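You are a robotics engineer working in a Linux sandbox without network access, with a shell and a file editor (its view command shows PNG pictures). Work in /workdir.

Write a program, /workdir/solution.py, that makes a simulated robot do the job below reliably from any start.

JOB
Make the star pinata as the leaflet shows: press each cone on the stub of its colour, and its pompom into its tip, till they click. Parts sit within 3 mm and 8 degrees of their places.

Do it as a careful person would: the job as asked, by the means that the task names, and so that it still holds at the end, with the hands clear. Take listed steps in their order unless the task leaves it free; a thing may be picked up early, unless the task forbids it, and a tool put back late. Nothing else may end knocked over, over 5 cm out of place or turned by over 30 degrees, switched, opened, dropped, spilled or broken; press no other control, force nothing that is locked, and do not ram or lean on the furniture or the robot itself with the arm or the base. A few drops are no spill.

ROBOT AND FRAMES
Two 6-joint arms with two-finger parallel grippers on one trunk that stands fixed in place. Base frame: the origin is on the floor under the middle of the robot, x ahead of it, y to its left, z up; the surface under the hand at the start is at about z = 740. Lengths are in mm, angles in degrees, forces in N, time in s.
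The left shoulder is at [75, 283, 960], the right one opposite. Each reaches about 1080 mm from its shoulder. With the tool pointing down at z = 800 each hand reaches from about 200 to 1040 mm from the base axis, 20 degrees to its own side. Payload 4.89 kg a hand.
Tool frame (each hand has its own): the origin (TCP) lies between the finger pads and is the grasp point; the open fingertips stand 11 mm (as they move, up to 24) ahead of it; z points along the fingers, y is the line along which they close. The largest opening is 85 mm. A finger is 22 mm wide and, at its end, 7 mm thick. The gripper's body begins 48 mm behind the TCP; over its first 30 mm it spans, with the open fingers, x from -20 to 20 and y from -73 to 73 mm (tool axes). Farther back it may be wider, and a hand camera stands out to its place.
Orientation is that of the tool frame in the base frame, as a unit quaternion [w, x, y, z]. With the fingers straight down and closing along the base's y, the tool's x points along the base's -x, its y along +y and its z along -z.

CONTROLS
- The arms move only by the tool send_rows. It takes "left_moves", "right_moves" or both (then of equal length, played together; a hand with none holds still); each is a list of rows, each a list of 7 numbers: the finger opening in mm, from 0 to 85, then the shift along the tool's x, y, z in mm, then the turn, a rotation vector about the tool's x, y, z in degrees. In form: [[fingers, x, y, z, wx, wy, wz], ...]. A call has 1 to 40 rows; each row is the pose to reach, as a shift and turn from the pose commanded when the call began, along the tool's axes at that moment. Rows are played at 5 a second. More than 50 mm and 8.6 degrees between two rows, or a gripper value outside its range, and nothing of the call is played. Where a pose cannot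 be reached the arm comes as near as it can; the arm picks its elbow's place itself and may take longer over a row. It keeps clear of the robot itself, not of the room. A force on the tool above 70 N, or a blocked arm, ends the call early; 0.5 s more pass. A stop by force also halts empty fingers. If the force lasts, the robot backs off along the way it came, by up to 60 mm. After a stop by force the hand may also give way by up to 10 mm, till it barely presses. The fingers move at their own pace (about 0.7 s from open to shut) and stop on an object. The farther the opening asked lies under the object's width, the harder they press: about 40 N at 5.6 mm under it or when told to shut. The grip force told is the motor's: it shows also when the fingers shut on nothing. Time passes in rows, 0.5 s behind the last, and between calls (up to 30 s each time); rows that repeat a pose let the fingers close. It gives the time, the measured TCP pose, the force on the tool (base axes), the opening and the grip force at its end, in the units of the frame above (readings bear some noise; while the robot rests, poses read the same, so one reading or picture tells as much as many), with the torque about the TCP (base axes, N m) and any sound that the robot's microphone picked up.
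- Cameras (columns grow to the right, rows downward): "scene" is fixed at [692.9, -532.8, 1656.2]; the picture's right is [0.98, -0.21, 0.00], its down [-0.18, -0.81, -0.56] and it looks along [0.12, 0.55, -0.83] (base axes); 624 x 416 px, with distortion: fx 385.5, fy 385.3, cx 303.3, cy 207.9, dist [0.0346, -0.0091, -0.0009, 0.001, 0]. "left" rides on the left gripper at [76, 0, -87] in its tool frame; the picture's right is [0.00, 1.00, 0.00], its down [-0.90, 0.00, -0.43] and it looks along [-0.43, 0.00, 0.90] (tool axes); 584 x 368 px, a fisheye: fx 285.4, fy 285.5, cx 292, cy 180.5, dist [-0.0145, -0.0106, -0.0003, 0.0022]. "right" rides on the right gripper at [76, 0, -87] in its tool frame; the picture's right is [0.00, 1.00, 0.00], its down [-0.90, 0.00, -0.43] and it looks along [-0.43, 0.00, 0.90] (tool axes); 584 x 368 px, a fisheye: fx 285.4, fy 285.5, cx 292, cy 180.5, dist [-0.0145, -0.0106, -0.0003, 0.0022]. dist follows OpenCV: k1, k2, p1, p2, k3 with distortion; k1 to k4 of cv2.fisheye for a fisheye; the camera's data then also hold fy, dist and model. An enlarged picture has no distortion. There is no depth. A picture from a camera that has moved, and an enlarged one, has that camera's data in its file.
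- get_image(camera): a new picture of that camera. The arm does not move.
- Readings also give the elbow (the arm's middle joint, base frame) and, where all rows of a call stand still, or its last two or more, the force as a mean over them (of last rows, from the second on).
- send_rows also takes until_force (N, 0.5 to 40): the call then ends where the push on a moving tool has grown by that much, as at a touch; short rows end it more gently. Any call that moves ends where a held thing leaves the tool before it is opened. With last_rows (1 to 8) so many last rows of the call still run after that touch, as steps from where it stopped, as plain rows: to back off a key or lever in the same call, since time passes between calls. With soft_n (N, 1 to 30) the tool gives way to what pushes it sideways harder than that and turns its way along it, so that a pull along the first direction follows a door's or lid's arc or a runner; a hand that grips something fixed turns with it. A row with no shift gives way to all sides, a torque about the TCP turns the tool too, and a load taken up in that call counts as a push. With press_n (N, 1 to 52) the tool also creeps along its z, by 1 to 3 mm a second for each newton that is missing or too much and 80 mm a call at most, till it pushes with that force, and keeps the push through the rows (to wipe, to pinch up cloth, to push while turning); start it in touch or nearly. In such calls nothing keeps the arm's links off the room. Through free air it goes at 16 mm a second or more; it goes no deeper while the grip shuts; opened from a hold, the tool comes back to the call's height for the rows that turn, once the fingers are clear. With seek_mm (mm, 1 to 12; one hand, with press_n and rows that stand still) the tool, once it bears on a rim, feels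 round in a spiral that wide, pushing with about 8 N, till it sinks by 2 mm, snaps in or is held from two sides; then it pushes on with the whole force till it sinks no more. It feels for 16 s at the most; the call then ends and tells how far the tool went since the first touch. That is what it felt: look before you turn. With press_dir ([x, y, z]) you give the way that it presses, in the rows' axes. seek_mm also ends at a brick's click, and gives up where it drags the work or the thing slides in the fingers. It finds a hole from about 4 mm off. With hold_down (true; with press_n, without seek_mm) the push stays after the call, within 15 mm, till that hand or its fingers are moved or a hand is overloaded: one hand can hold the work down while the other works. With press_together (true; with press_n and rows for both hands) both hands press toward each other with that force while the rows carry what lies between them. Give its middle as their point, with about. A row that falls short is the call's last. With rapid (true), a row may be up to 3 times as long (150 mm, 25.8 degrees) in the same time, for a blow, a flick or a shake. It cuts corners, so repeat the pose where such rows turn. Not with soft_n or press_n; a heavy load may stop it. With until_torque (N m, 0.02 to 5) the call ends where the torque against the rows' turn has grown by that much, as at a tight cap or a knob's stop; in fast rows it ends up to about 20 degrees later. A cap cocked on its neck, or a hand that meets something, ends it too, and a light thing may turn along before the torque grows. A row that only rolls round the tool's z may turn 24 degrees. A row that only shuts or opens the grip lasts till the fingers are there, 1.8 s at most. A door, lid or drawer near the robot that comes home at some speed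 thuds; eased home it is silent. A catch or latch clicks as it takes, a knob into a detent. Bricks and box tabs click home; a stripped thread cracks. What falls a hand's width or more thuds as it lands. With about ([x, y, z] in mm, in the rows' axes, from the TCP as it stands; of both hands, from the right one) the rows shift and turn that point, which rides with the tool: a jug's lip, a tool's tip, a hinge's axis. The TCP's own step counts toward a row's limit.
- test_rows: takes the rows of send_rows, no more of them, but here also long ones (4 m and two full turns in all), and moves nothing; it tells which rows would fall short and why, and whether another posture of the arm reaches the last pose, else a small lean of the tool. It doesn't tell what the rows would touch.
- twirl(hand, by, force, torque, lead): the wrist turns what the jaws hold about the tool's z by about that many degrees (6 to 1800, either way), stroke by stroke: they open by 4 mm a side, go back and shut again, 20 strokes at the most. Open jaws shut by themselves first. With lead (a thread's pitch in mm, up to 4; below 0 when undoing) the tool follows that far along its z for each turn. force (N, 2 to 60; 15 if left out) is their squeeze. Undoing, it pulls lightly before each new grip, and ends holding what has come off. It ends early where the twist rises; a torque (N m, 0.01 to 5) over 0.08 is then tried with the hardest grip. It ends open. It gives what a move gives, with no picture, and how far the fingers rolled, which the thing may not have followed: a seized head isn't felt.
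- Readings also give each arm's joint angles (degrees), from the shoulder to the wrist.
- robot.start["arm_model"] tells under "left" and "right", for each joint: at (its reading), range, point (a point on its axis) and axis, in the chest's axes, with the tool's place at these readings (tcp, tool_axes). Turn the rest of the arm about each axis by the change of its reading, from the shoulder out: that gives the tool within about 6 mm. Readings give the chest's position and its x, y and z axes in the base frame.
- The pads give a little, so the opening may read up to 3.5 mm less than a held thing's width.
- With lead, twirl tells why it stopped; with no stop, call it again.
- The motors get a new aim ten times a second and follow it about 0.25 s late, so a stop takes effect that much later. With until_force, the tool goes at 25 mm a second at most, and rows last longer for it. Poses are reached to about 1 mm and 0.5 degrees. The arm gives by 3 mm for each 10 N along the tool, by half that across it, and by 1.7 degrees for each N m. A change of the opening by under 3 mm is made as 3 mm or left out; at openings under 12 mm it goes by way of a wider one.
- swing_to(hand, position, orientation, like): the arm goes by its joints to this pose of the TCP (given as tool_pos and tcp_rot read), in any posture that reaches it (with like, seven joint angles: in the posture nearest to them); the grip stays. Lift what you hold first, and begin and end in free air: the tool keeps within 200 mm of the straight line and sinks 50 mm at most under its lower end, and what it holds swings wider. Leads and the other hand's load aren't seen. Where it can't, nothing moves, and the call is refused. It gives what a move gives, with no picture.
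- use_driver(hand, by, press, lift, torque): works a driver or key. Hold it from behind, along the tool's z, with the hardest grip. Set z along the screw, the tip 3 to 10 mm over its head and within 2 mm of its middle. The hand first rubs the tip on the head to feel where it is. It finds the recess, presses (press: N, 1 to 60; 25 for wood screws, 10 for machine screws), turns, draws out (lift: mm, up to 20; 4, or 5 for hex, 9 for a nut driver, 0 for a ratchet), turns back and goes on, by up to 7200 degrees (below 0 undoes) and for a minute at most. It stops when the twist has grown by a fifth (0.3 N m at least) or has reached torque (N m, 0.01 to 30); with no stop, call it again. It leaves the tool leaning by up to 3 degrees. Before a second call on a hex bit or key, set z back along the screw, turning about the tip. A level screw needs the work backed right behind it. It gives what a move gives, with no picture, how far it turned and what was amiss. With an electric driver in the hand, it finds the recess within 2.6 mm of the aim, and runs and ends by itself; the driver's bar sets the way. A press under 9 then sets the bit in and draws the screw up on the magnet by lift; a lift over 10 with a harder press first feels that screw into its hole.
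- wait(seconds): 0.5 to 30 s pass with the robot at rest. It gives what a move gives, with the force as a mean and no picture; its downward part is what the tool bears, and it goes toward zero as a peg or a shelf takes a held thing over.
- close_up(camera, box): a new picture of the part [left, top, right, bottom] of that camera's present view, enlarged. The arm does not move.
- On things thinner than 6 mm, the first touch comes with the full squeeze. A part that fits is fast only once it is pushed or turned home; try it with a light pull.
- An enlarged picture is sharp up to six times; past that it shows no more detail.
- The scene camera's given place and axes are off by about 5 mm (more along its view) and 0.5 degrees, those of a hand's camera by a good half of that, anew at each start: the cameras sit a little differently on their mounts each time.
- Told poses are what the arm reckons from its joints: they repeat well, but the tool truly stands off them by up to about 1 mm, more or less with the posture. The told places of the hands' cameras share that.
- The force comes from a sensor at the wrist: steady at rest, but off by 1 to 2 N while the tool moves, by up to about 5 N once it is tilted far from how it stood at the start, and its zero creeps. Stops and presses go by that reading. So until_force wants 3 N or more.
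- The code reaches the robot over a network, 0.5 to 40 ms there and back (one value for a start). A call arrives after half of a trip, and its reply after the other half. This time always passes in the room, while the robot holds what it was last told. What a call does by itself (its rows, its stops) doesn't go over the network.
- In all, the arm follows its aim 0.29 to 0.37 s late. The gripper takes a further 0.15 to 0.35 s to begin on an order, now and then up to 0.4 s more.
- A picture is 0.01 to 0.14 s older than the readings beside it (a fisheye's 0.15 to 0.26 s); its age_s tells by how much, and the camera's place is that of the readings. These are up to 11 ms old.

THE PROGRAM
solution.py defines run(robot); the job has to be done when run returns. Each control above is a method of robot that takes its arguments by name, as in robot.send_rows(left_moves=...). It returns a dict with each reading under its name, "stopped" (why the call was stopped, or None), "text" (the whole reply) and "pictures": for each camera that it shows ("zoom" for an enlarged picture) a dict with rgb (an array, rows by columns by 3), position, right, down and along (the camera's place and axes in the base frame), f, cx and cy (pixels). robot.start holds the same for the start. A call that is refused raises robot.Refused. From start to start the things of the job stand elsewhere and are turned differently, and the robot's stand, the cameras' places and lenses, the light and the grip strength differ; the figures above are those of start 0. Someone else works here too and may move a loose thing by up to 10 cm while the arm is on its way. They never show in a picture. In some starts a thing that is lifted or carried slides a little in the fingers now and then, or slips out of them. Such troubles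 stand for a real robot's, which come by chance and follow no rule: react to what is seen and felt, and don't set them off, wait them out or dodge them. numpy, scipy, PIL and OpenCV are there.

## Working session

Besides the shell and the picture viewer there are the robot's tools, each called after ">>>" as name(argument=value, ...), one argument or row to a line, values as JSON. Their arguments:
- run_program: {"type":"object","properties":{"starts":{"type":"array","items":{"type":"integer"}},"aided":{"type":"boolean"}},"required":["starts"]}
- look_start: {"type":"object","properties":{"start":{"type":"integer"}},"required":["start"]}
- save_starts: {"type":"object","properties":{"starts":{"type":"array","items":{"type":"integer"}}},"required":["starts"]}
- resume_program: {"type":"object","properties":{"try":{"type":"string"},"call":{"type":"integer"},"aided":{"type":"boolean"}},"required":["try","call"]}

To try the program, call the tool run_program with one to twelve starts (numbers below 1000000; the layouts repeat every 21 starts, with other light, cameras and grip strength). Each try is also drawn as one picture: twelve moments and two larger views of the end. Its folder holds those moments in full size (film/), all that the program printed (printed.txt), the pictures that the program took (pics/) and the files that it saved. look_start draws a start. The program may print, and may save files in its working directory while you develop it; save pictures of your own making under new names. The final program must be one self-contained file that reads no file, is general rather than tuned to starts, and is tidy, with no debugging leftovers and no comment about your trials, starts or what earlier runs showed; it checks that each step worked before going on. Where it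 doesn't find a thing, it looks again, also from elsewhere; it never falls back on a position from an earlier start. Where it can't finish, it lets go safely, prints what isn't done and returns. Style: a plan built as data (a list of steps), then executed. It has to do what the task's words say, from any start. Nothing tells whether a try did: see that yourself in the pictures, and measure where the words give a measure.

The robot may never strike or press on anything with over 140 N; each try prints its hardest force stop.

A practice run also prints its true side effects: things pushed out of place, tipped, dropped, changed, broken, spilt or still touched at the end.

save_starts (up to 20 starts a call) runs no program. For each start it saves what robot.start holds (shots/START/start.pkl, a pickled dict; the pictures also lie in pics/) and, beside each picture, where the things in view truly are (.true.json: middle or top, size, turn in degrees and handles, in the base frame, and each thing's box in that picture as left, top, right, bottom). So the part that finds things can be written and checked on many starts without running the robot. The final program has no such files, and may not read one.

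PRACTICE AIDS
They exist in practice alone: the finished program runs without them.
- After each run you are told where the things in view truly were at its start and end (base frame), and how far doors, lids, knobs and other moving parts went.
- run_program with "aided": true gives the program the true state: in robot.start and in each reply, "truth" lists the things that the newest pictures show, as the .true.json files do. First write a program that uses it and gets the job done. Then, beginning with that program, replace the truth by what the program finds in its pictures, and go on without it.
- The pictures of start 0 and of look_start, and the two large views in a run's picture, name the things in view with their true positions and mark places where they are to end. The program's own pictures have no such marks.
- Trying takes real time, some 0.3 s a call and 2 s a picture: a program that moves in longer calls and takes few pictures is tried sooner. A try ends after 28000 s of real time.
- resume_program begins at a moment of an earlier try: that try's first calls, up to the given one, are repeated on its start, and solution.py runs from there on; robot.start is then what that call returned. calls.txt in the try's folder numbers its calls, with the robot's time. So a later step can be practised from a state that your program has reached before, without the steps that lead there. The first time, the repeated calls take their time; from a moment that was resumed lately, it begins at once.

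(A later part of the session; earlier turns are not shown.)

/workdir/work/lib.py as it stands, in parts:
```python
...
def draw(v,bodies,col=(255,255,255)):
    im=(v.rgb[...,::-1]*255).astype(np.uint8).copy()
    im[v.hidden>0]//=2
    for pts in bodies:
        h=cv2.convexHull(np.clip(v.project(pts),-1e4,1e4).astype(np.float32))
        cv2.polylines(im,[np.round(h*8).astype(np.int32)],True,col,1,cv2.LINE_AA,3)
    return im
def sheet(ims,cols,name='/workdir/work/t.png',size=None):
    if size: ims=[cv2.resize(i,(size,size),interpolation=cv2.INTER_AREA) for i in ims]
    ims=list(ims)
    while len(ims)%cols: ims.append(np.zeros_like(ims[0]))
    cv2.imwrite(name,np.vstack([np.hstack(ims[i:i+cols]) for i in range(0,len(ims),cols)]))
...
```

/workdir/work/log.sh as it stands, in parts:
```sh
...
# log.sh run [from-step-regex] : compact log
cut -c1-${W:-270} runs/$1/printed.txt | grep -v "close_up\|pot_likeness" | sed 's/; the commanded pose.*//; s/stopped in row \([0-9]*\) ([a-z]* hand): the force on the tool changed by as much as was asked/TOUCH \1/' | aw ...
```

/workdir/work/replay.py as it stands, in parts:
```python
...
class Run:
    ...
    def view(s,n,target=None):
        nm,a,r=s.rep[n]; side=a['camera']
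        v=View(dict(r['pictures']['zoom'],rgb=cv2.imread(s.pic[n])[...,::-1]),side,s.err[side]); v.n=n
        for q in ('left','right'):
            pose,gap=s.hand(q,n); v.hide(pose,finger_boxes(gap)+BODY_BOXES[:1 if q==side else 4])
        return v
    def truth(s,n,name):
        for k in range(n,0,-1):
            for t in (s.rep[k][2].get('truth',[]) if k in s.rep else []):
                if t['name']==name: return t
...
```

```bash
cd /workdir; f(){ sed -n "$2,$3p" runs/031_start$1/printed.txt | grep -v "close_up\|pot_likeness" | sed 's/; the commanded pose.*//; s/stopped in row \([0-9]*\) ([a-z]* hand): the force on the tool changed by as much as was asked/TOUCH \1/' | cut -c1-250; }; f 4 1 75; echo ...; f 4 200 345
```

```text
==== step 0 ('survey',) after call 0 wall 11:02:07
survey
  #1 t2 R 7 rows  -> [ 500.2 -399.9 1100.4] F[ 0.1  0.1 -0.1] gap 85.2/0 of 85.0
  #2 t5 L 10 rows  -> [ 729.6  130.  1149.8] F[ 0.5  0.2 -0.7] gap 85.2/0 of 85.0
  #4 t8 L 11 rows  -> [ 730.3  400.1 1149.4] F[ 0.3 -0.4 -0.1] gap 85.2/0 of 85.0
  #6 t11 R 13 rows  -> [ 730.3 -130.3 1149.3] F[-0.1 -0.5  0.1] gap 85.2/0 of 85.0
  #8 t14 R 11 rows  -> [ 730.  -400.3 1150.6] F[-0.1 -0.2  0.2] gap 85.2/0 of 85.0
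  = notice [768.5  35.4 830. ] yaw -34.7 [truth #9 [769.  32. 812.] tilt 0 yaw -35.0]
        orange cone mid [874.5 342.2 763.3] az 84 tilt 104 [truth #9 [876. 338. 765.] tilt 101 yaw 174.0]
        blue cone mid [771.6 369.5 760.5] az 113 tilt 102 [truth #9 [772. 365. 765.] tilt 101 yaw -157.0]
        red cone mid [924.7 505.3 750.2] az -23 tilt 100 [truth #9 [924. 501. 756.] tilt 100 yaw -142.0]
        purple cone mid [888.5 415.9 760.5] az 154 tilt 102 [truth #9 [889. 412. 765.] tilt 101 yaw -116.0]
        pink cone mid [810.3 258.2 766.9] az -75 tilt 101 [truth #9 [811. 254. 765.] tilt 101 yaw 16.0]
        green cone mid [641.2 367.4 754.3] az -74 tilt 95 [truth #9 [642. 364. 758.] tilt 97 yaw -158.0]
        yellow cone mid [649.3 287.7 752.7] az -93 tilt 101 [truth #9 [650. 283. 756.] tilt 100 yaw -32.0]
        orange pompom mid [ 735.3 -191.4  765.6] az -28 tilt 0 [truth #9 [ 735. -195.  768.] tilt 0 yaw -90.0]
        blue pompom mid [ 865.  -192.1  765.6] az 127 tilt 0 [truth #9 [ 865. -195.  768.] tilt 0 yaw -90.0]
        red pompom mid [ 677.7 -233.4  741.5] az 159 tilt 0 [truth #9 [ 675. -232.  750.] tilt 66 yaw 123.0]
        purple pompom mid [ 811.8 -374.2  743. ] az 39 tilt 0 [truth #9 [ 807. -373.  750.] tilt 66 yaw 154.0]
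        pink pompom mid [ 707.8 -382.5  744.2] az -148 tilt 0 [truth #9 [ 702. -385.  749.] tilt 66 yaw -153.0]
        green pompom mid [ 896.6 -376.6  744.3] az -108 tilt 0 [truth #9 [ 892. -375.  750.] tilt 66 yaw 153.0]
        yellow pompom mid [ 735.4 -256.7  764.7] az 162 tilt 0 [truth #9 [ 735. -260.  768.] tilt 0 yaw -90.0]
        cone board <[798.3 352.7 749. ] z az 0.0 tilt 0.0 x az 0.0> [truth #9 [800. 350. 744.] tilt 0 yaw -90.0]
        pompom board <[ 799.4 -258.7  762. ] z az 0.0 tilt 0.0 x az 0.0> 
        leaflet <[1079.6  118.1  868.6] z az 10.0 tilt 30.0 x az -80.0> (4.3s)
==== step 1 ('calibrate',) after call 9 wall 11:03:51
calibrate
  #10 t21 L 12 rows  -> [ 683.2   81.6 1068.5] F[ 0.6 -0.5 -0.5] gap 80.4/0 of 80.0
  #12 t24 L 12 rows  -> [736.4  86.8 966.1] F[-0.5 -0.8  0. ] gap 80.4/0 of 80.0
  #14 t28 L 12 rows  -> [714.4  65.2 944.6] F[ 0.6 -0.4  0.3] gap 80.4/0 of 80.0
  #16 t31 L 13 rows  -> [698.7  40.2 993.3] F[ 0.9 -0.8  0.2] gap 80.4/0 of 80.0
  #18 t34 L 13 rows  -> [ 500.1  400.4 1100.4] F[ 0.1 -0.5 -0.3] gap 80.4/0 of 80.0
  #19 t38 R 14 rows  -> [ 686.1  -17.7 1065.2] F[0.1 0.2 0.7] gap 80.4/0 of 80.0
  #21 t41 R 12 rows  -> [740.9 -18.5 965.5] F[0.9 1.1 1.3] gap 80.4/0 of 80.0
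  #23 t44 R 12 rows  -> [716.2   1.7 942.8] F[0.1 1.3 1.7] gap 80.4/0 of 80.0
  #25 t47 R 13 rows  -> [700.1  25.9 992.7] F[-0.2  0.9  0.6] gap 80.4/0 of 80.0
  = notice [769.2  31.9 831.7] yaw -34.6 [truth #26 [769.  32. 812.] tilt 0 yaw -35.0]
        orange cone mid [875.9 338.1 767.3] az 85 tilt 102 [truth #26 [876. 338. 765.] tilt 101 yaw 174.0]
        blue cone mid [771.9 365.1 766.5] az 113 tilt 102 [truth #26 [772. 365. 765.] tilt 101 yaw -157.0]
        red cone mid [924.8 501.4 756.1] az -23 tilt 100 [truth #26 [924. 501. 756.] tilt 100 yaw -142.0]
        purple cone mid [888.6 411.6 766.7] az 154 tilt 102 [truth #26 [889. 412. 765.] tilt 101 yaw -116.0]
        pink cone mid [810.8 253.4 767.6] az -74 tilt 102 [truth #26 [811. 254. 765.] tilt 101 yaw 16.0]
        green cone mid [641.6 362.5 760.6] az -73 tilt 95 [truth #26 [642. 364. 758.] tilt 97 yaw -158.0]
        yellow cone mid [649.8 282.9 758.5] az -92 tilt 101 [truth #26 [650. 283. 756.] tilt 100 yaw -32.0]
        orange pompom mid [ 736.  -196.   770.5] az 84 tilt 0 [truth #26 [ 735. -195.  768.] tilt 0 yaw -90.0]
        blue pompom mid [ 865.2 -195.9  769.7] az 37 tilt 0 [truth #26 [ 865. -195.  768.] tilt 0 yaw -90.0]
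        red pompom mid [ 678.8 -237.5  746.2] az 84 tilt 0 [truth #26 [ 675. -232.  750.] tilt 66 yaw 123.0]
        purple pompom mid [ 813.8 -377.6  743.8] az 60 tilt 0 [truth #26 [ 807. -373.  750.] tilt 66 yaw 154.0]
        pink pompom mid [ 709.6 -386.5  744.2] az 37 tilt 0 [truth #26 [ 702. -385.  749.] tilt 66 yaw -153.0]
        green pompom mid [ 897.7 -379.   746.8] az 22 tilt 0 [truth #26 [ 892. -375.  750.] tilt 66 yaw 153.0]
        yellow pompom mid [ 735.9 -260.8  770.2] az -150 tilt 0 [truth #26 [ 735. -260.  768.] tilt 0 yaw -90.0]
        cone board <[800.3 348.7 749. ] z az 0.0 tilt 0.0 x az 0.0> [truth #15 [800. 350. 744.] tilt 0 yaw -90.0]
        pompom board <[ 801.4 -260.7  762. ] z az 0.0 tilt 0.0 x az 0.0> [truth #26 [ 800. -260.  751.] tilt 0 yaw -90.0]
        leaflet <[1079.6  118.1  868.6] z az 10.0 tilt 30.0 x az -80.0> (4.6s)
= calibrate 831.7 [-4.7  2.9 -5.2 -0.7  0.5 -0.9] [ 1.4  1.7  0.1  0.1 -3.8 -2.8] (6.9s)
...
    #92 t172 R 3 rows  -> [767.9 -81.  874.6] F[1.8 0.4 4. ] gap 0.0/26 of 0.0
    #93 t173 R 5 rows  -> [ 773.2 -115.5  891. ] F[2.1 4.2 1.8] gap 0.0/29 of 0.0
  #94 t175 L 2 rows  -> [741.   88.9 884.1] F[ 0.6 -0.5 -1.8] gap 53.3/0 of 52.8
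  #95 t176 L 6 rows  -> [749.2  82.2 926.9] F[ 0.4 -0.5 -1.5] gap 53.3/0 of 52.8
check (cone, blue) left
  = fit_joint (1.38, -0.96, 2.86) pot moved [-0.3 -1.1  0.6]
    like (0.90) taker (0.62)
==== step 5 ('fit', 'cone', 'green') after call 96 wall 11:11:26
present (cone, green) left
  #97 t180 L 15 rows  -> [ 500.   398.8 1101.7] F[ 1.  -0.6 -1.4] gap 53.3/0 of 52.8
  hold right 239.69
    #98 t187 R 27 rows  -> [752.7   5.3 954.3] F[ 0.3 -0.2 -0.2] gap 54.0/0 of 54.0
    = locate_pot [752.9   6.6 831.7] yaw 39.5 [truth #99 [752.   7. 812.] tilt 0 yaw 39.0] (0.1s)
    #100 t189 R 10 rows {'until_force': 7} -> [752.8   6.8 915.7] F[-0.2  0.   0.1] gap 54.0/0 of 54.0
    #101 t192 R 2 rows  -> [753.    6.7 915.9] F[-0.1 -0.1  2.8] gap 36.0/36 of 0.0
  #102 t196 R 20 rows  -> [752.9   5.6 916. ] F[-1.  -0.5  0.2] gap 36.0/36 of 0.0
  = locate_pot [752.7   6.4 831.7] yaw -79.6 [truth #103 [752.   6. 812.] tilt 0 yaw -80.0] (0.1s)
  #104 t198 R 2 rows  -> [752.9   5.6 915.9] F[-0.2 -0.3  0.1] gap 54.5/0 of 54.0
  #105 t199 R 2 rows  -> [752.7   5.5 955.3] F[ 0.4  0.3 -0.8] gap 54.5/0 of 54.0
  watch (cone, green) left
    #106 t202 R 13 rows  -> [648.2  47.  989.5] F[-0.5  1.4  1.4] gap 80.4/0 of 80.0
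fetch (cone, green) left
  #107 t205 L 10 rows  -> [601.8 362.1 904.6] F[ 0.2 -0.7 -0.1] gap 80.4/0 of 80.0
  = locate 1/1 views green cone mid [641.8 363.1 761.2] az -73 tilt 97 [truth #108 [642. 364. 758.] tilt 97 yaw -158.0] like (0.93) (0.3s)
  = choose_grasp Grasp(cost 0.7 <[640.7 366.5 773.3] z az 107.0 tilt 159.4 x az -73.0> open 54 direct True) load <[-36.9   0.   21.2] z az -0.0 tilt 104.0 x az 180.0> (0.2s)
  #109 t210 L 20 rows  -> [645.8 350.2 815.5] F[ 1.1  0.5 -1.9] gap 54.5/0 of 53.7
  = locate 2/2 views green cone mid [641.9 363.  760.9] az -73 tilt 97 [truth #110 [642. 364. 758.] tilt 97 yaw -158.0] like (0.93, 0.68) (0.5s)
  = choose_grasp Grasp(cost 0.6 <[640.9 366.5 773.1] z az 106.9 tilt 159.5 x az -73.1> open 54 direct True) load <[-36.9   0.   21.2] z az -0.0 tilt 104.0 x az 180.0> (0.1s)
  #111 t212 L 1 rows  -> [645.5 352.  815.2] F[ 0.7 -0.5 -2.6] gap 54.5/0 of 53.7
  take (cone, green) left Grasp(cost 0.6 <[640.9 366.5 773.1] z az 106.9 tilt 159.5 x az -73.1> open 54 direct True)
    #112 t214 L 10 rows {'until_force': 5} -> [640.6 366.7 772.7] F[ 1.3 -0.2 -1.8] gap 54.5/0 of 53.7
    #113 t216 L 2 rows  -> [640.6 366.7 772.8] F[ 1.4 -0.3 -2.1] gap 39.1/10 of 35.6
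    #114 t217 L 5 rows  -> [640.1 366.5 812.6] F[ 1.6 -0.3 -1.8] gap 39.1/10 of 35.6
set_on (cone, green) left
  watch (cone, green) left
  #115 t223 L 24 rows  -> [753.2 202.7 905.9] F[ 0.8  0.  -2.2] gap 39.1/10 of 35.6 heard: thud
  #116 t226 L 10 rows  -> [734.3 117.6 897.1] F[ 0.9 -0.2 -1.9] gap 39.6/12 of 35.6
    like (0.84, 0.93) taker (0.63, 0.94)
    like (0.84, 0.93) taker (0.63, 0.94)
  = measure seat [ 0.8  0.5 32.5] lean 2.0 moved [ 1.  -0.9  2. ] 2.2 | green cone mid [731.1 126.3 889.7] az 101 tilt 67 [truth #118 [730. 128. 887.] tilt 66 yaw -4.0] | pot [753.5   4.4 832.6] yaw -79.6 [truth #118 [752.   6. 812.] tilt 0 yaw -80.0
  #119 t227 L 2 rows  -> [734.2 115.8 896.3] F[ 1.5 -0.2 -2.1] gap 39.6/11 of 35.6
  #120 t231 L 14 rows {'until_force': 5} -> [739.7  89.1 884.9] F[ 0.   2.9 -0.6] gap 39.6/11 of 35.6
    like (0.88, 0.84) taker (0.55, 0.64)
  = way_left 1.4 pot [753.5   4.8 832. ] yaw -79.5 [truth #122 [752.   6. 812.] tilt 0 yaw -80.0] (0.3s)
  press (cone, green) left 1.38
    #123 t236 R 22 rows  -> [771.3 -91.3 877.8] F[2.6 3.9 2.4] gap 0.0/29 of 0.0
    #124 t238 R 6 rows {'until_force': 3} -> [769.8 -83.5 874.1] F[2.3 3.7 1.9] gap 0.0/29 of 0.0
    #125 t239 L 2 rows  -> [740.   87.9 884.6] F[-2.3  9.2  3. ] gap 39.6/11 of 35.6
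    #125 t239 R 2 rows  -> [769.2 -82.7 874. ] F[ 3.8 -3.3  3.3] gap 0.0/25 of 0.0
    #126 t240 L 2 rows  -> [740.   87.5 884.6] F[-3.9 15.5  5.5] gap 39.6/12 of 35.6
    #126 t240 R 2 rows  -> [769.2 -82.7 874. ] F[ 3.7 -9.5  7.5] gap 0.0/26 of 0.0
    #127 t242 L 2 rows  -> [739.9  86.5 883.8] F[-4.8 20.9  8.4] gap 39.6/12 of 35.6 heard: snap
    #127 t242 R 2 rows  -> [769.4 -82.6 874. ] F[  2.2 -15.1   9.6] gap 0.0/26 of 0.0 heard: snap
    #128 t243 L 4 rows  -> [740.  87. 884.] F[-0.3 -0.7 -2.3] gap 39.6/12 of 35.6
    #128 t243 R 4 rows  -> [769.3 -82.5 874. ] F[2.2 0.7 4.4] gap 0.0/26 of 0.0
    #129 t244 R 2 rows  -> [ 775.3 -116.7  890.7] F[2.5 3.9 1.6] gap 0.0/29 of 0.0
  #130 t246 L 2 rows  -> [740.1  87.3 884. ] F[ 0.3  0.  -2. ] gap 51.6/0 of 51.6
  #131 t247 L 6 rows  -> [749.6  79.2 926.4] F[ 0.5  0.4 -2.5] gap 51.6/0 of 51.6
check (cone, green) left
  = fit_joint (1.28, -0.47, 2.24) pot moved [ 0.1 -0.7 -0. ]
    like (0.92) taker (0.59)
==== step 6 ('fit', 'cone', 'red') after call 132 wall 11:13:11
present (cone, red) left
  #133 t251 L 15 rows  -> [ 498.8  399.  1101.9] F[ 0.9 -1.1 -1.2] gap 51.6/0 of 51.6
  hold right 90.08
    #134 t256 R 18 rows  -> [754.8   4.1 955.4] F[ 0.4 -0.1 -0.3] gap 54.0/0 of 54.0
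    = locate_pot [753.3   5.3 831.7] yaw -79.7 [truth #135 [753.   5. 812.] tilt 0 yaw -80.0] (0.1s)
    #136 t258 R 10 rows {'until_force': 7} -> [753.2   5.  914.7] F[-0.2 -0.1  0.2] gap 54.0/0 of 54.0
    #137 t260 R 2 rows  -> [753.    4.9 914.8] F[-1.3 -0.5  0.4] gap 36.0/36 of 0.0
  #138 t263 R 13 rows  -> [754.6   4.6 914.8] F[-1.2 -0.3  0.4] gap 35.5/36 of 0.0
  #139 t267 R 15 rows  -> [753.7   4.2 914.9] F[-0.3 -0.7  0.1] gap 35.5/36 of 0.0
  = locate_pot [753.6   3.9 831.7] yaw 99.0 [truth #140 [753.   4. 812.] tilt 0 yaw 99.0] (0.1s)
  #141 t268 R 2 rows  -> [753.7   4.2 914.9] F[ 0.1 -0.1 -0.2] gap 54.5/0 of 54.0
  #142 t270 R 2 rows  -> [753.8   4.4 954.6] F[ 0.2 -0.2 -0.4] gap 54.5/0 of 54.0
  watch (cone, red) left
    #143 t274 R 18 rows  -> [647.7  47.4 989.6] F[0.  1.4 1.4] gap 80.4/0 of 80.0
fetch (cone, red) left
  #144 t278 L 16 rows  -> [930.  501.4 905. ] F[ 0.2 -0.3 -1.6] gap 80.9/0 of 80.0
  = locate 1/1 views red cone mid [925.1 501.2 758.1] az -23 tilt 101 [truth #145 [924. 501. 756.] tilt 100 yaw -142.0] like (0.96) (0.3s)
  = choose_grasp Grasp(cost 3.5 <[919.1 503.7 771.6] z az 157.4 tilt 174.0 x az -22.6> open 54 direct False) load <[-37.9   0.    8.7] z az -0.0 tilt 85.0 x az -0.0> (2.5s)
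  #146 t286 L 24 rows  -> [922.9 502.2 817.7] F[ 0.4  0.2 -0.9] gap 53.5/0 of 53.7
  #147 t287 L 3 rows  -> [923.1 502.2 817.2] F[ 0.9 -0.7 -1. ] gap 53.5/0 of 53.7
  = locate 2/2 views red cone mid [924.9 501.1 759. ] az -23 tilt 101 [truth #148 [924. 501. 756.] tilt 100 yaw -142.0] like (0.95, 0.90) (0.5s)
  = choose_grasp Grasp(cost 3.4 <[918.9 503.6 772.4] z az 157.3 tilt 174.0 x az -22.7> open 54 direct False) load <[-37.9   0.    8.7] z az 0.0 tilt 85.0 x az 0.0> (1.1s)
  #149 t290 L 1 rows  -> [923.1 501.6 816.8] F[ 0.3 -0.6 -1.3] gap 53.5/0 of 53.7
  take (cone, red) left Grasp(cost 3.4 <[918.9 503.6 772.4] z az 157.3 tilt 174.0 x az -22.7> open 54 direct False)
    #150 t292 L 10 rows {'until_force': 5} -> [918.9 503.2 772.4] F[ 1.6  0.4 -0.2] gap 53.5/0 of 53.7
    #151 t294 L 2 rows  -> [918.9 503.2 772.4] F[ 1.4  0.6 -0.3] gap 38.4/7 of 35.3
    #152 t296 L 5 rows  -> [919.3 503.2 811.9] F[ 0.7 -0.4 -1.8] gap 38.4/6 of 35.3
  put_down left left
    #153 t301 L 22 rows  -> [855.4 538.8 801.1] F[ 0.3 -0.4 -0.9] gap 35.5/0 of 35.3 stopped in row 21 (left hand): the held thing left the tool
fit cone red: the left hand was stopped on its way
recover
  #154 t304 L 14 rows  -> [ 499.5  400.  1099.5] F[ 1.1 -0.7 -0.8] gap 35.5/0 of 35.3
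  #155 t308 R 14 rows  -> [ 499.9 -400.  1099.3] F[ 0.1  0.2 -0.2] gap 80.4/0 of 80.0
  survey
    #156 t311 L 13 rows  -> [ 730.1  130.4 1151.9] F[ 0.7 -0.4 -1.3] gap 85.2/0 of 85.0
    #158 t314 L 11 rows  -> [ 728.6  400.3 1149.8] F[ 0.9 -1.4 -0.8] gap 85.2/0 of 85.0
    #160 t317 R 13 rows  -> [ 730.  -130.9 1150.1] F[-0.3 -0.2 -0.4] gap 85.2/0 of 85.0
    #162 t320 R 11 rows  -> [ 730.6 -400.  1149.8] F[-0.2  0.  -0.3] gap 85.2/0 of 85.0
    = notice [753.5   3.7 831.7] yaw 99.1 [truth #163 [753.   4. 812.] tilt 0 yaw 99.0]
        red cone mid [863.5 533.2 756.6] az -150 tilt 103 [truth #163 [864. 532. 756.] tilt 100 yaw 92.0]
        purple cone mid [888.4 411.7 766.5] az 154 tilt 101 [truth #163 [889. 412. 765.] tilt 101 yaw -116.0]
        pink cone mid [810.8 253.6 766.8] az -74 tilt 102 [truth #163 [811. 254. 765.] tilt 101 yaw 16.0]
        yellow cone mid [ 731.2 -253.3  789.9] az 166 tilt 1 [truth #163 [132. 238.  16.] tilt 101 yaw -79.0]
        orange pompom mid [ 735.9 -196.   770.4] az 120 tilt 0 [truth #163 [ 735. -195.  768.] tilt 0 yaw -90.0]
        blue pompom mid [ 865.  -195.9  769.8] az -73 tilt 0 [truth #163 [ 865. -195.  768.] tilt 0 yaw -90.0]
        red pompom mid [ 678.6 -237.5  745.9] az 149 tilt 0 [truth #163 [ 675. -232.  750.] tilt 66 yaw 123.0]
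        purple pompom mid [ 812.4 -376.3  746.2] az 81 tilt 0 [truth #163 [ 807. -373.  750.] tilt 66 yaw 154.0]
        pink pompom mid [ 709.2 -386.2  744.4] az 57 tilt 0 [truth #163 [ 702. -385.  749.] tilt 66 yaw -153.0]
        green pompom mid [ 897.9 -379.1  747. ] az -71 tilt 0 [truth #163 [ 892. -375.  750.] tilt 66 yaw 153.0]
        yellow pompom mid [ 735.9 -260.8  770.1] az -37 tilt 0 [truth #163 [ 735. -260.  768.] tilt 0 yaw -90.0]
        cone board <[800.3 348.7 749. ] z az 0.0 tilt 0.0 x az 0.0> [truth #163 [800. 350. 744.] tilt 0 yaw -90.0]
        pompom board <[ 801.4 -260.7  762. ] z az 0.0 tilt 0.0 x az 0.0> [truth #154 [ 800. -260.  751.] tilt 0 yaw -90.0]
        leaflet <[1079.6  118.1  868.6] z az 10.0 tilt 30.0 x az -80.0> (3.7s)
present (cone, red) left
  watch (cone, red) left
    #164 t328 R 16 rows  -> [646.   47.1 989.3] F[-0.2  1.5  1.4] gap 80.4/0 of 80.0
fetch (cone, red) left
  #165 t331 L 12 rows  -> [824.5 525.9 899.8] F[ 0.2 -0.8 -0.5] gap 80.4/0 of 80.0
  = locate 1/1 views red cone mid [863.1 532.2 759.3] az -150 tilt 99 [truth #166 [864. 532. 756.] tilt 100 yaw 92.0] like (0.94) (0.2s)
  = choose_grasp Grasp(cost 0.6 <[865.8 533.9 771.5] z az 30.3 tilt 157.5 x az -149.7> open 54 direct True) load <[-36.9   0.   21.2] z az 0.0 tilt 104.0 x az -180.0> (0.1s)
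  #167 t333 L 8 rows  -> [850.7 524.9 813.4] F[ 0.8 -1.  -0.9] gap 54.5/0 of 53.7
```

View /workdir/runs/031_start4/film.png

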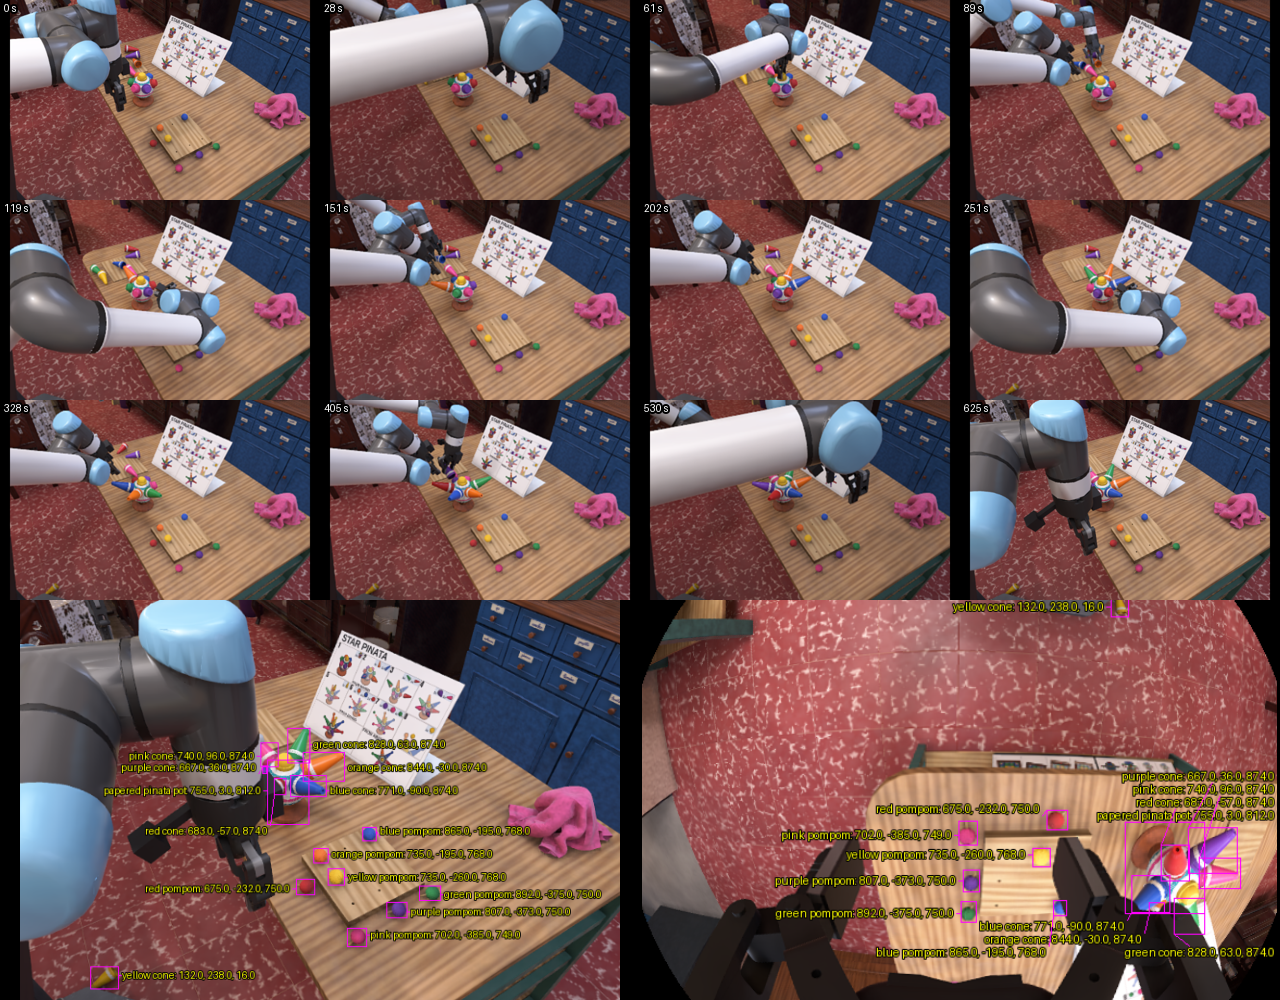

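```bash
cd /workdir; cat work/v.py; python - <<'EOF'
exec(open('/workdir/work/replay.py').read())
R=Run('031_start4')
ims=[cv2.imread(R.pic[n]) for n in (5,108,110)]
sheet(ims,3,size=520)
for n in (108,110,118,122,132): print(n,R.truth(n,'yellow cone'))
EOF
```

```text
# v.py run colour n n n ... : pictures with mask of a colour
exec(open('/workdir/work/replay.py').read())
R=Run(sys.argv[1]); c=sys.argv[2]; ims=[];ms=[]
for n in map(int,sys.argv[3:]):
    v=R.view(n); im=draw(v,[]); ims.append(im); m=im.copy(); m[v.mask[c]>0]=(255,255,255); ms.append(m)
sheet(ims+ms,len(ims),size=min(560,1500//len(ims)))
108 {'name': 'yellow cone', 'centre': [650.0, 283.0, 756.0], 'size': [45.0, 44.0, 92.0], 'yaw': -32.0, 'tilt': 100, 'foot_top_z': [720.0, 792.0]}
110 {'name': 'yellow cone', 'centre': [650.0, 283.0, 756.0], 'size': [45.0, 44.0, 92.0], 'yaw': -32.0, 'tilt': 100, 'foot_top_z': [720.0, 792.0]}
118 {'name': 'yellow cone', 'centre': [132.0, 238.0, 16.0], 'size': [45.0, 44.0, 92.0], 'yaw': -79.0, 'tilt': 101, 'foot_top_z': [-14.0, 46.0]}
122 {'name': 'yellow cone', 'centre': [132.0, 238.0, 16.0], 'size': [45.0, 44.0, 92.0], 'yaw': -79.0, 'tilt': 101, 'foot_top_z': [-14.0, 47.0]}
132 {'name': 'yellow cone', 'centre': [132.0, 238.0, 16.0], 'size': [45.0, 44.0, 92.0], 'yaw': -79.0, 'tilt': 101, 'foot_top_z': [-14.0, 47.0]}
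```

View /workdir/work/t.png

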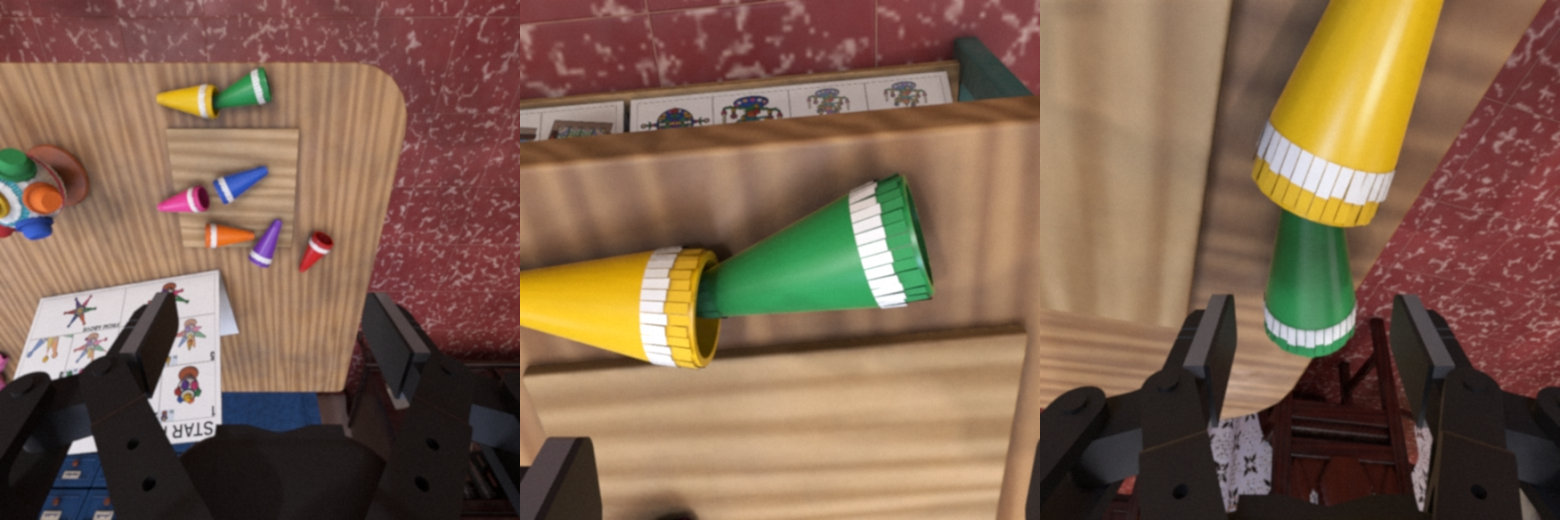

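```bash
cd /workdir; cat > work/slips.py <<'EOF'
import re,sys,glob
for f in sorted(glob.glob(f'runs/{sys.argv[1]}_start*/printed.txt'),key=lambda f:int(re.search(r'start(\d+)',f)[1])):
    L=open(f).read().split('\n'); print('---',f)
    for i,l in enumerate(L):
        m=re.match(r'\s*take \((\w+), (\w+)\)',l)
        if m:
            load=re.search(r'load <(\[.*?\]).*tilt (\S+) x',next(x for x in L[i::-1] if 'choose_grasp' in x))
            out=''
            for x in L[i+1:i+30]:
                g=re.search(r'gap (\S+ of \S+)',x)
                if g and re.search(r'#\d+ t\d+ [LR] 5 rows',x) and not out: out=g[1]
                if 'left the tool' in x: out+='  DROP '+re.search(r'#\d+.*?\]',x)[0]+re.search(r'row \d+',x)[0]; break
                if '= measure' in x:
                    q=re.search(r'moved (\[.*?\] \S+)',x); out+='  '+(q[1] if q else 'unseen'); break
                if re.match(r'fit ',x): out+='  '+x; break
                if re.match(r'\s*take',x): out+='  (regrasp)'; break
            big=re.search(r'DROP|unseen|fit |regrasp',out) or float(out.split()[-1])>6 or max(abs(float(v)) for v in re.search(r'\[(.*?)\]',out)[1].split())>3.5
            if big or len(sys.argv)>2: print(i,m[1],m[2],load[1],load[2],'|',out)
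EOF
python work/slips.py 031; echo; python work/slips.py 031 all | grep cone | awk -F'|' '{print $2}' | awk '{split($1,a,"/"); print a[2]}' | sort -n | uniq -c | tr '\n' ' '
```

```text
--- runs/031_start1/printed.txt
243 cone green [-36.9   0.   21.2] 104.0 | 40.0/9 of 35.7  [ 1.  -0.8  3.3] 6.1
377 cone purple [-36.9   0.   21.2] 104.0 | 39.7/9 of 35.4  [ 2.  -4.   1.2] 3.2
570 pompom orange [ 4.5  0.  20. ] 152.0 | 25.9/24 of 17.0  [-0.2  0.8  0.3] 12.3
663 pompom blue [ 0.  0. 20.] 152.0 |   fit pompom blue: the fingers did not get round the blue pompom
702 pompom blue [-0. -0. 20.] 152.0 |   fit pompom blue: the fingers did not get round the blue pompom
741 pompom blue [ 0.  0. 20.] 152.0 |   fit pompom blue: the right arm fell short
779 pompom blue [ 0.  0. 20.] 152.0 |   fit pompom blue: the right arm fell short
--- runs/031_start2/printed.txt
198 cone blue [-13.9  -0.   15.2] 95.0 | 44.5/10 of 40.4  (regrasp)
411 cone purple [37.9  0.  15.3] 95.0 | 39.7/12 of 35.1  (regrasp)
624 pompom orange [ 4.5  0.  20. ] 127.0 | 26.9/25 of 17.0  (regrasp)
919 pompom purple [ 4.5  0.  20. ] 114.0 | 26.9/25 of 17.0  (regrasp)
937 pompom purple [ 0.  0. 18.] 114.0 | 25.6/29 of 17.0  [-0.3  0.3 -0.7] 7.6
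1027 pompom pink [ 0.  0. 18.] 127.0 | 25.6/29 of 17.0  [1.2 0.4 1.5] 6.2
1122 pompom green [-0.  0. 18.] 114.0 | 25.3/28 of 17.0  [-1.5  0.2 -0.4] 8.1
1177 pompom yellow [-0.  0. 18.] 114.0 | 25.6/29 of 17.0  [ 0.4  1.2 -0.5] 12.0
--- runs/031_start3/printed.txt
--- runs/031_start4/printed.txt
302 cone red [-37.9   0.    8.7] 85.0 | 38.4/6 of 35.3  DROP #153 t301 L 22 rows  -> [855.4 538.8 801.1]row 21
--- runs/031_start5/printed.txt
548 cone yellow [37.9  0.  20.3] 95.0 | 37.8/10 of 35.5  unseen
775 pompom blue [ 0.  0. 18.] 114.0 | 26.5/30 of 17.0  (regrasp)
793 pompom blue [-0.  0. 18.] 114.0 |   fit pompom blue: the right arm fell short
831 pompom blue [ 0. -0. 18.] 114.0 |   fit pompom blue: the right arm fell short
869 pompom blue [ 0.  0. 18.] 114.0 |   fit pompom blue: the right arm fell short
907 pompom blue [ 0. -0. 18.] 114.0 |   fit pompom blue: the right arm fell short
--- runs/031_start6/printed.txt
310 cone red [-13.6  -0.   17.4] 104.0 | 44.4/11 of 40.4  (regrasp)
507 cone yellow [-37.9   0.    8.7] 85.0 | 39.6/11 of 35.4  (regrasp)
820 pompom red [ 0.  0. 20.] 114.0 | 26.4/30 of 17.0  (regrasp)
839 pompom red [-0.  0. 18.] 114.0 | 25.6/30 of 17.0  unseen
939 pompom purple [ 0.  0. 20.] 114.0 | 26.4/37 of 17.0  (regrasp)
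1047 pompom pink [-4.5  0.  20. ] 114.0 | 26.4/32 of 17.0  (regrasp)
1065 pompom pink [ 0.  0. 18.] 114.0 | 25.2/23 of 17.0  unseen
1165 pompom green [-4.5 -0.  20. ] 85.0 | 24.4/24 of 17.0  fit pompom green: the green pompom lies badly in the fingers
1327 pompom green [ 0. -0. 18.] 114.0 | 25.6/27 of 17.0  [-1.3 -4.  -3.7] 1.8
1483 pompom yellow [-0.  0. 18.] 114.0 | 25.6/28 of 17.0  unseen
1539 pompom yellow [-0.  0. 18.] 114.0 | 25.6/30 of 17.0  unseen
1595 pompom yellow [ 0. -0. 18.] 114.0 | 25.2/26 of 17.0  unseen
1651 pompom yellow [ 0. -0. 18.] 114.0 | 26.0/30 of 17.0  unseen
1707 pompom yellow [ 0.  0. 18.] 114.0 | 25.6/30 of 17.0  unseen
--- runs/031_start7/printed.txt
193 cone blue [-36.7   0.    7.2] 75.0 | 39.3/12 of 35.6  (regrasp)
344 cone green [-36.9   0.   21.2] 104.0 | 39.5/12 of 35.4  DROP #173 t361 L 18 rows  -> [715.6 256.9 896.6]row 6
--- runs/031_start8/printed.txt
388 cone red [-36.9  -0.   21.2] 104.0 | 39.9/12 of 35.5  [ 0.9 -1.9  6.9] 17.0
800 pompom blue [ 0. -0. 18.] 114.0 | 24.8/28 of 17.0  (regrasp)
818 pompom blue [ 0.  0. 18.] 114.0 | 24.8/30 of 17.0  [-1.2 -0.4 -1.2] 6.4
1002 pompom purple [-0.  0. 20.] 114.0 | 25.7/31 of 17.0  [ 0.2 -0.1  0. ] 6.6
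--- runs/031_start9/printed.txt
109 cone orange [-37.9   0.    8.7] 85.0 | 38.0/11 of 35.3  (regrasp)
386 cone purple [37.9  0.   8.7] 85.0 | 39.2/12 of 35.2  (regrasp)
--- runs/031_start10/printed.txt
246 cone green [-37.9   0.    8.7] 85.0 | 39.3/12 of 35.2  (regrasp)
689 pompom blue [ 4.5  0.  20. ] 127.0 | 24.8/28 of 17.0  [ 1.  -0.5  1.3] 49.1
793 pompom blue [ 0. -0. 18.] 114.0 | 25.2/25 of 17.0  [ 0.8 -1.1 -1.2] 6.2
986 pompom purple [-4.5  0.  20. ] 114.0 | 26.8/28 of 17.0  (regrasp)
1005 pompom purple [-0.  0. 18.] 114.0 | 25.2/24 of 17.0  [ 1.  -0.7 -0.3] 6.6
1098 pompom pink [ 4.5  0.  20. ] 127.0 | 27.2/28 of 17.0  DROP #575 t1120 R 10 rows  -> [ 680.8 -413.9  858.1]row 5
1138 pompom pink [ 0.  0. 18.] 114.0 | 25.6/31 of 17.0  [ 0.9  0.1 -0.5] 7.8
1281 pompom yellow [ 0.  0. 20.] 114.0 | 25.6/31 of 17.0  [ 3.7 -2.6 -0.6] 17.1
--- runs/031_start11/printed.txt
632 pompom yellow [-0. -0. 18.] 114.0 | 26.7/39 of 17.0  (regrasp)
842 pompom red [ 0. -0. 18.] 114.0 | 24.9/43 of 17.0  [ 0.7 -0.5 -3.3] 11.8
1111 pompom green [-0.  0. 18.] 114.0 | 24.9/35 of 17.0  [ 0.8  1.5 -4. ] 7.6
--- runs/031_start12/printed.txt
558 cone pink [22.3 -0.  42.7] 144.0 |   DROP #279 t559 L 2 rows  -> [793.4 492.6 800.1]row 2
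729 pompom orange [-4.5  0.  20. ] 127.0 | 26.5/21 of 17.0  DROP #369 t745 R 14 rows  -> [ 721.6 -333.8  813.6]row 10
904 pompom blue [ 0.  0. 20.] 152.0 | 25.6/25 of 17.0  [-1.5 -2.6  6.3] 20.6
1344 pompom pink [ 4.5 -0.  20. ] 127.0 | 24.8/20 of 17.0  fit pompom pink: the pink pompom lies badly in the fingers
1388 pompom pink [-0. -0. 18.] 114.0 | 25.2/20 of 17.0  [-0.1 -0.7  1.6] 6.1
1561 pompom yellow [-0.  0. 18.] 100.0 | 24.8/20 of 17.0  unseen
1617 pompom yellow [ 0. -0. 18.] 114.0 | 25.6/19 of 17.0  unseen
1673 pompom yellow [ 0.  0. 18.] 114.0 | 25.6/25 of 17.0  unseen

      1        2 6       3 7       6 8      10 9       9 10      14 11      22 12      11 13      11 14       2 15       2 16       4 17       1 18       1 19 
```

```bash
cd /workdir; grep -n "close_up" runs/031_start12/printed.txt | awk -F: '$1>1565 && $1<1580'; python - <<'EOF'
exec(open('/workdir/work/replay.py').read())
R=Run('031_start6'); ims=[draw(R.view(n),[]) for n in (916,917,921)]
R=Run('031_start12'); ims+=[draw(R.view(n),[]) for n in (889,890)]
R=Run('031_start2'); ims+=[draw(R.view(n),[]) for n in (629,)]
sheet(ims,3,size=480)
EOF
```

```text
1569:  #796 close_up right
1570:  #797 close_up left
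1573:  #798 close_up left
1578:  #800 close_up right
1579:  #801 close_up left
```

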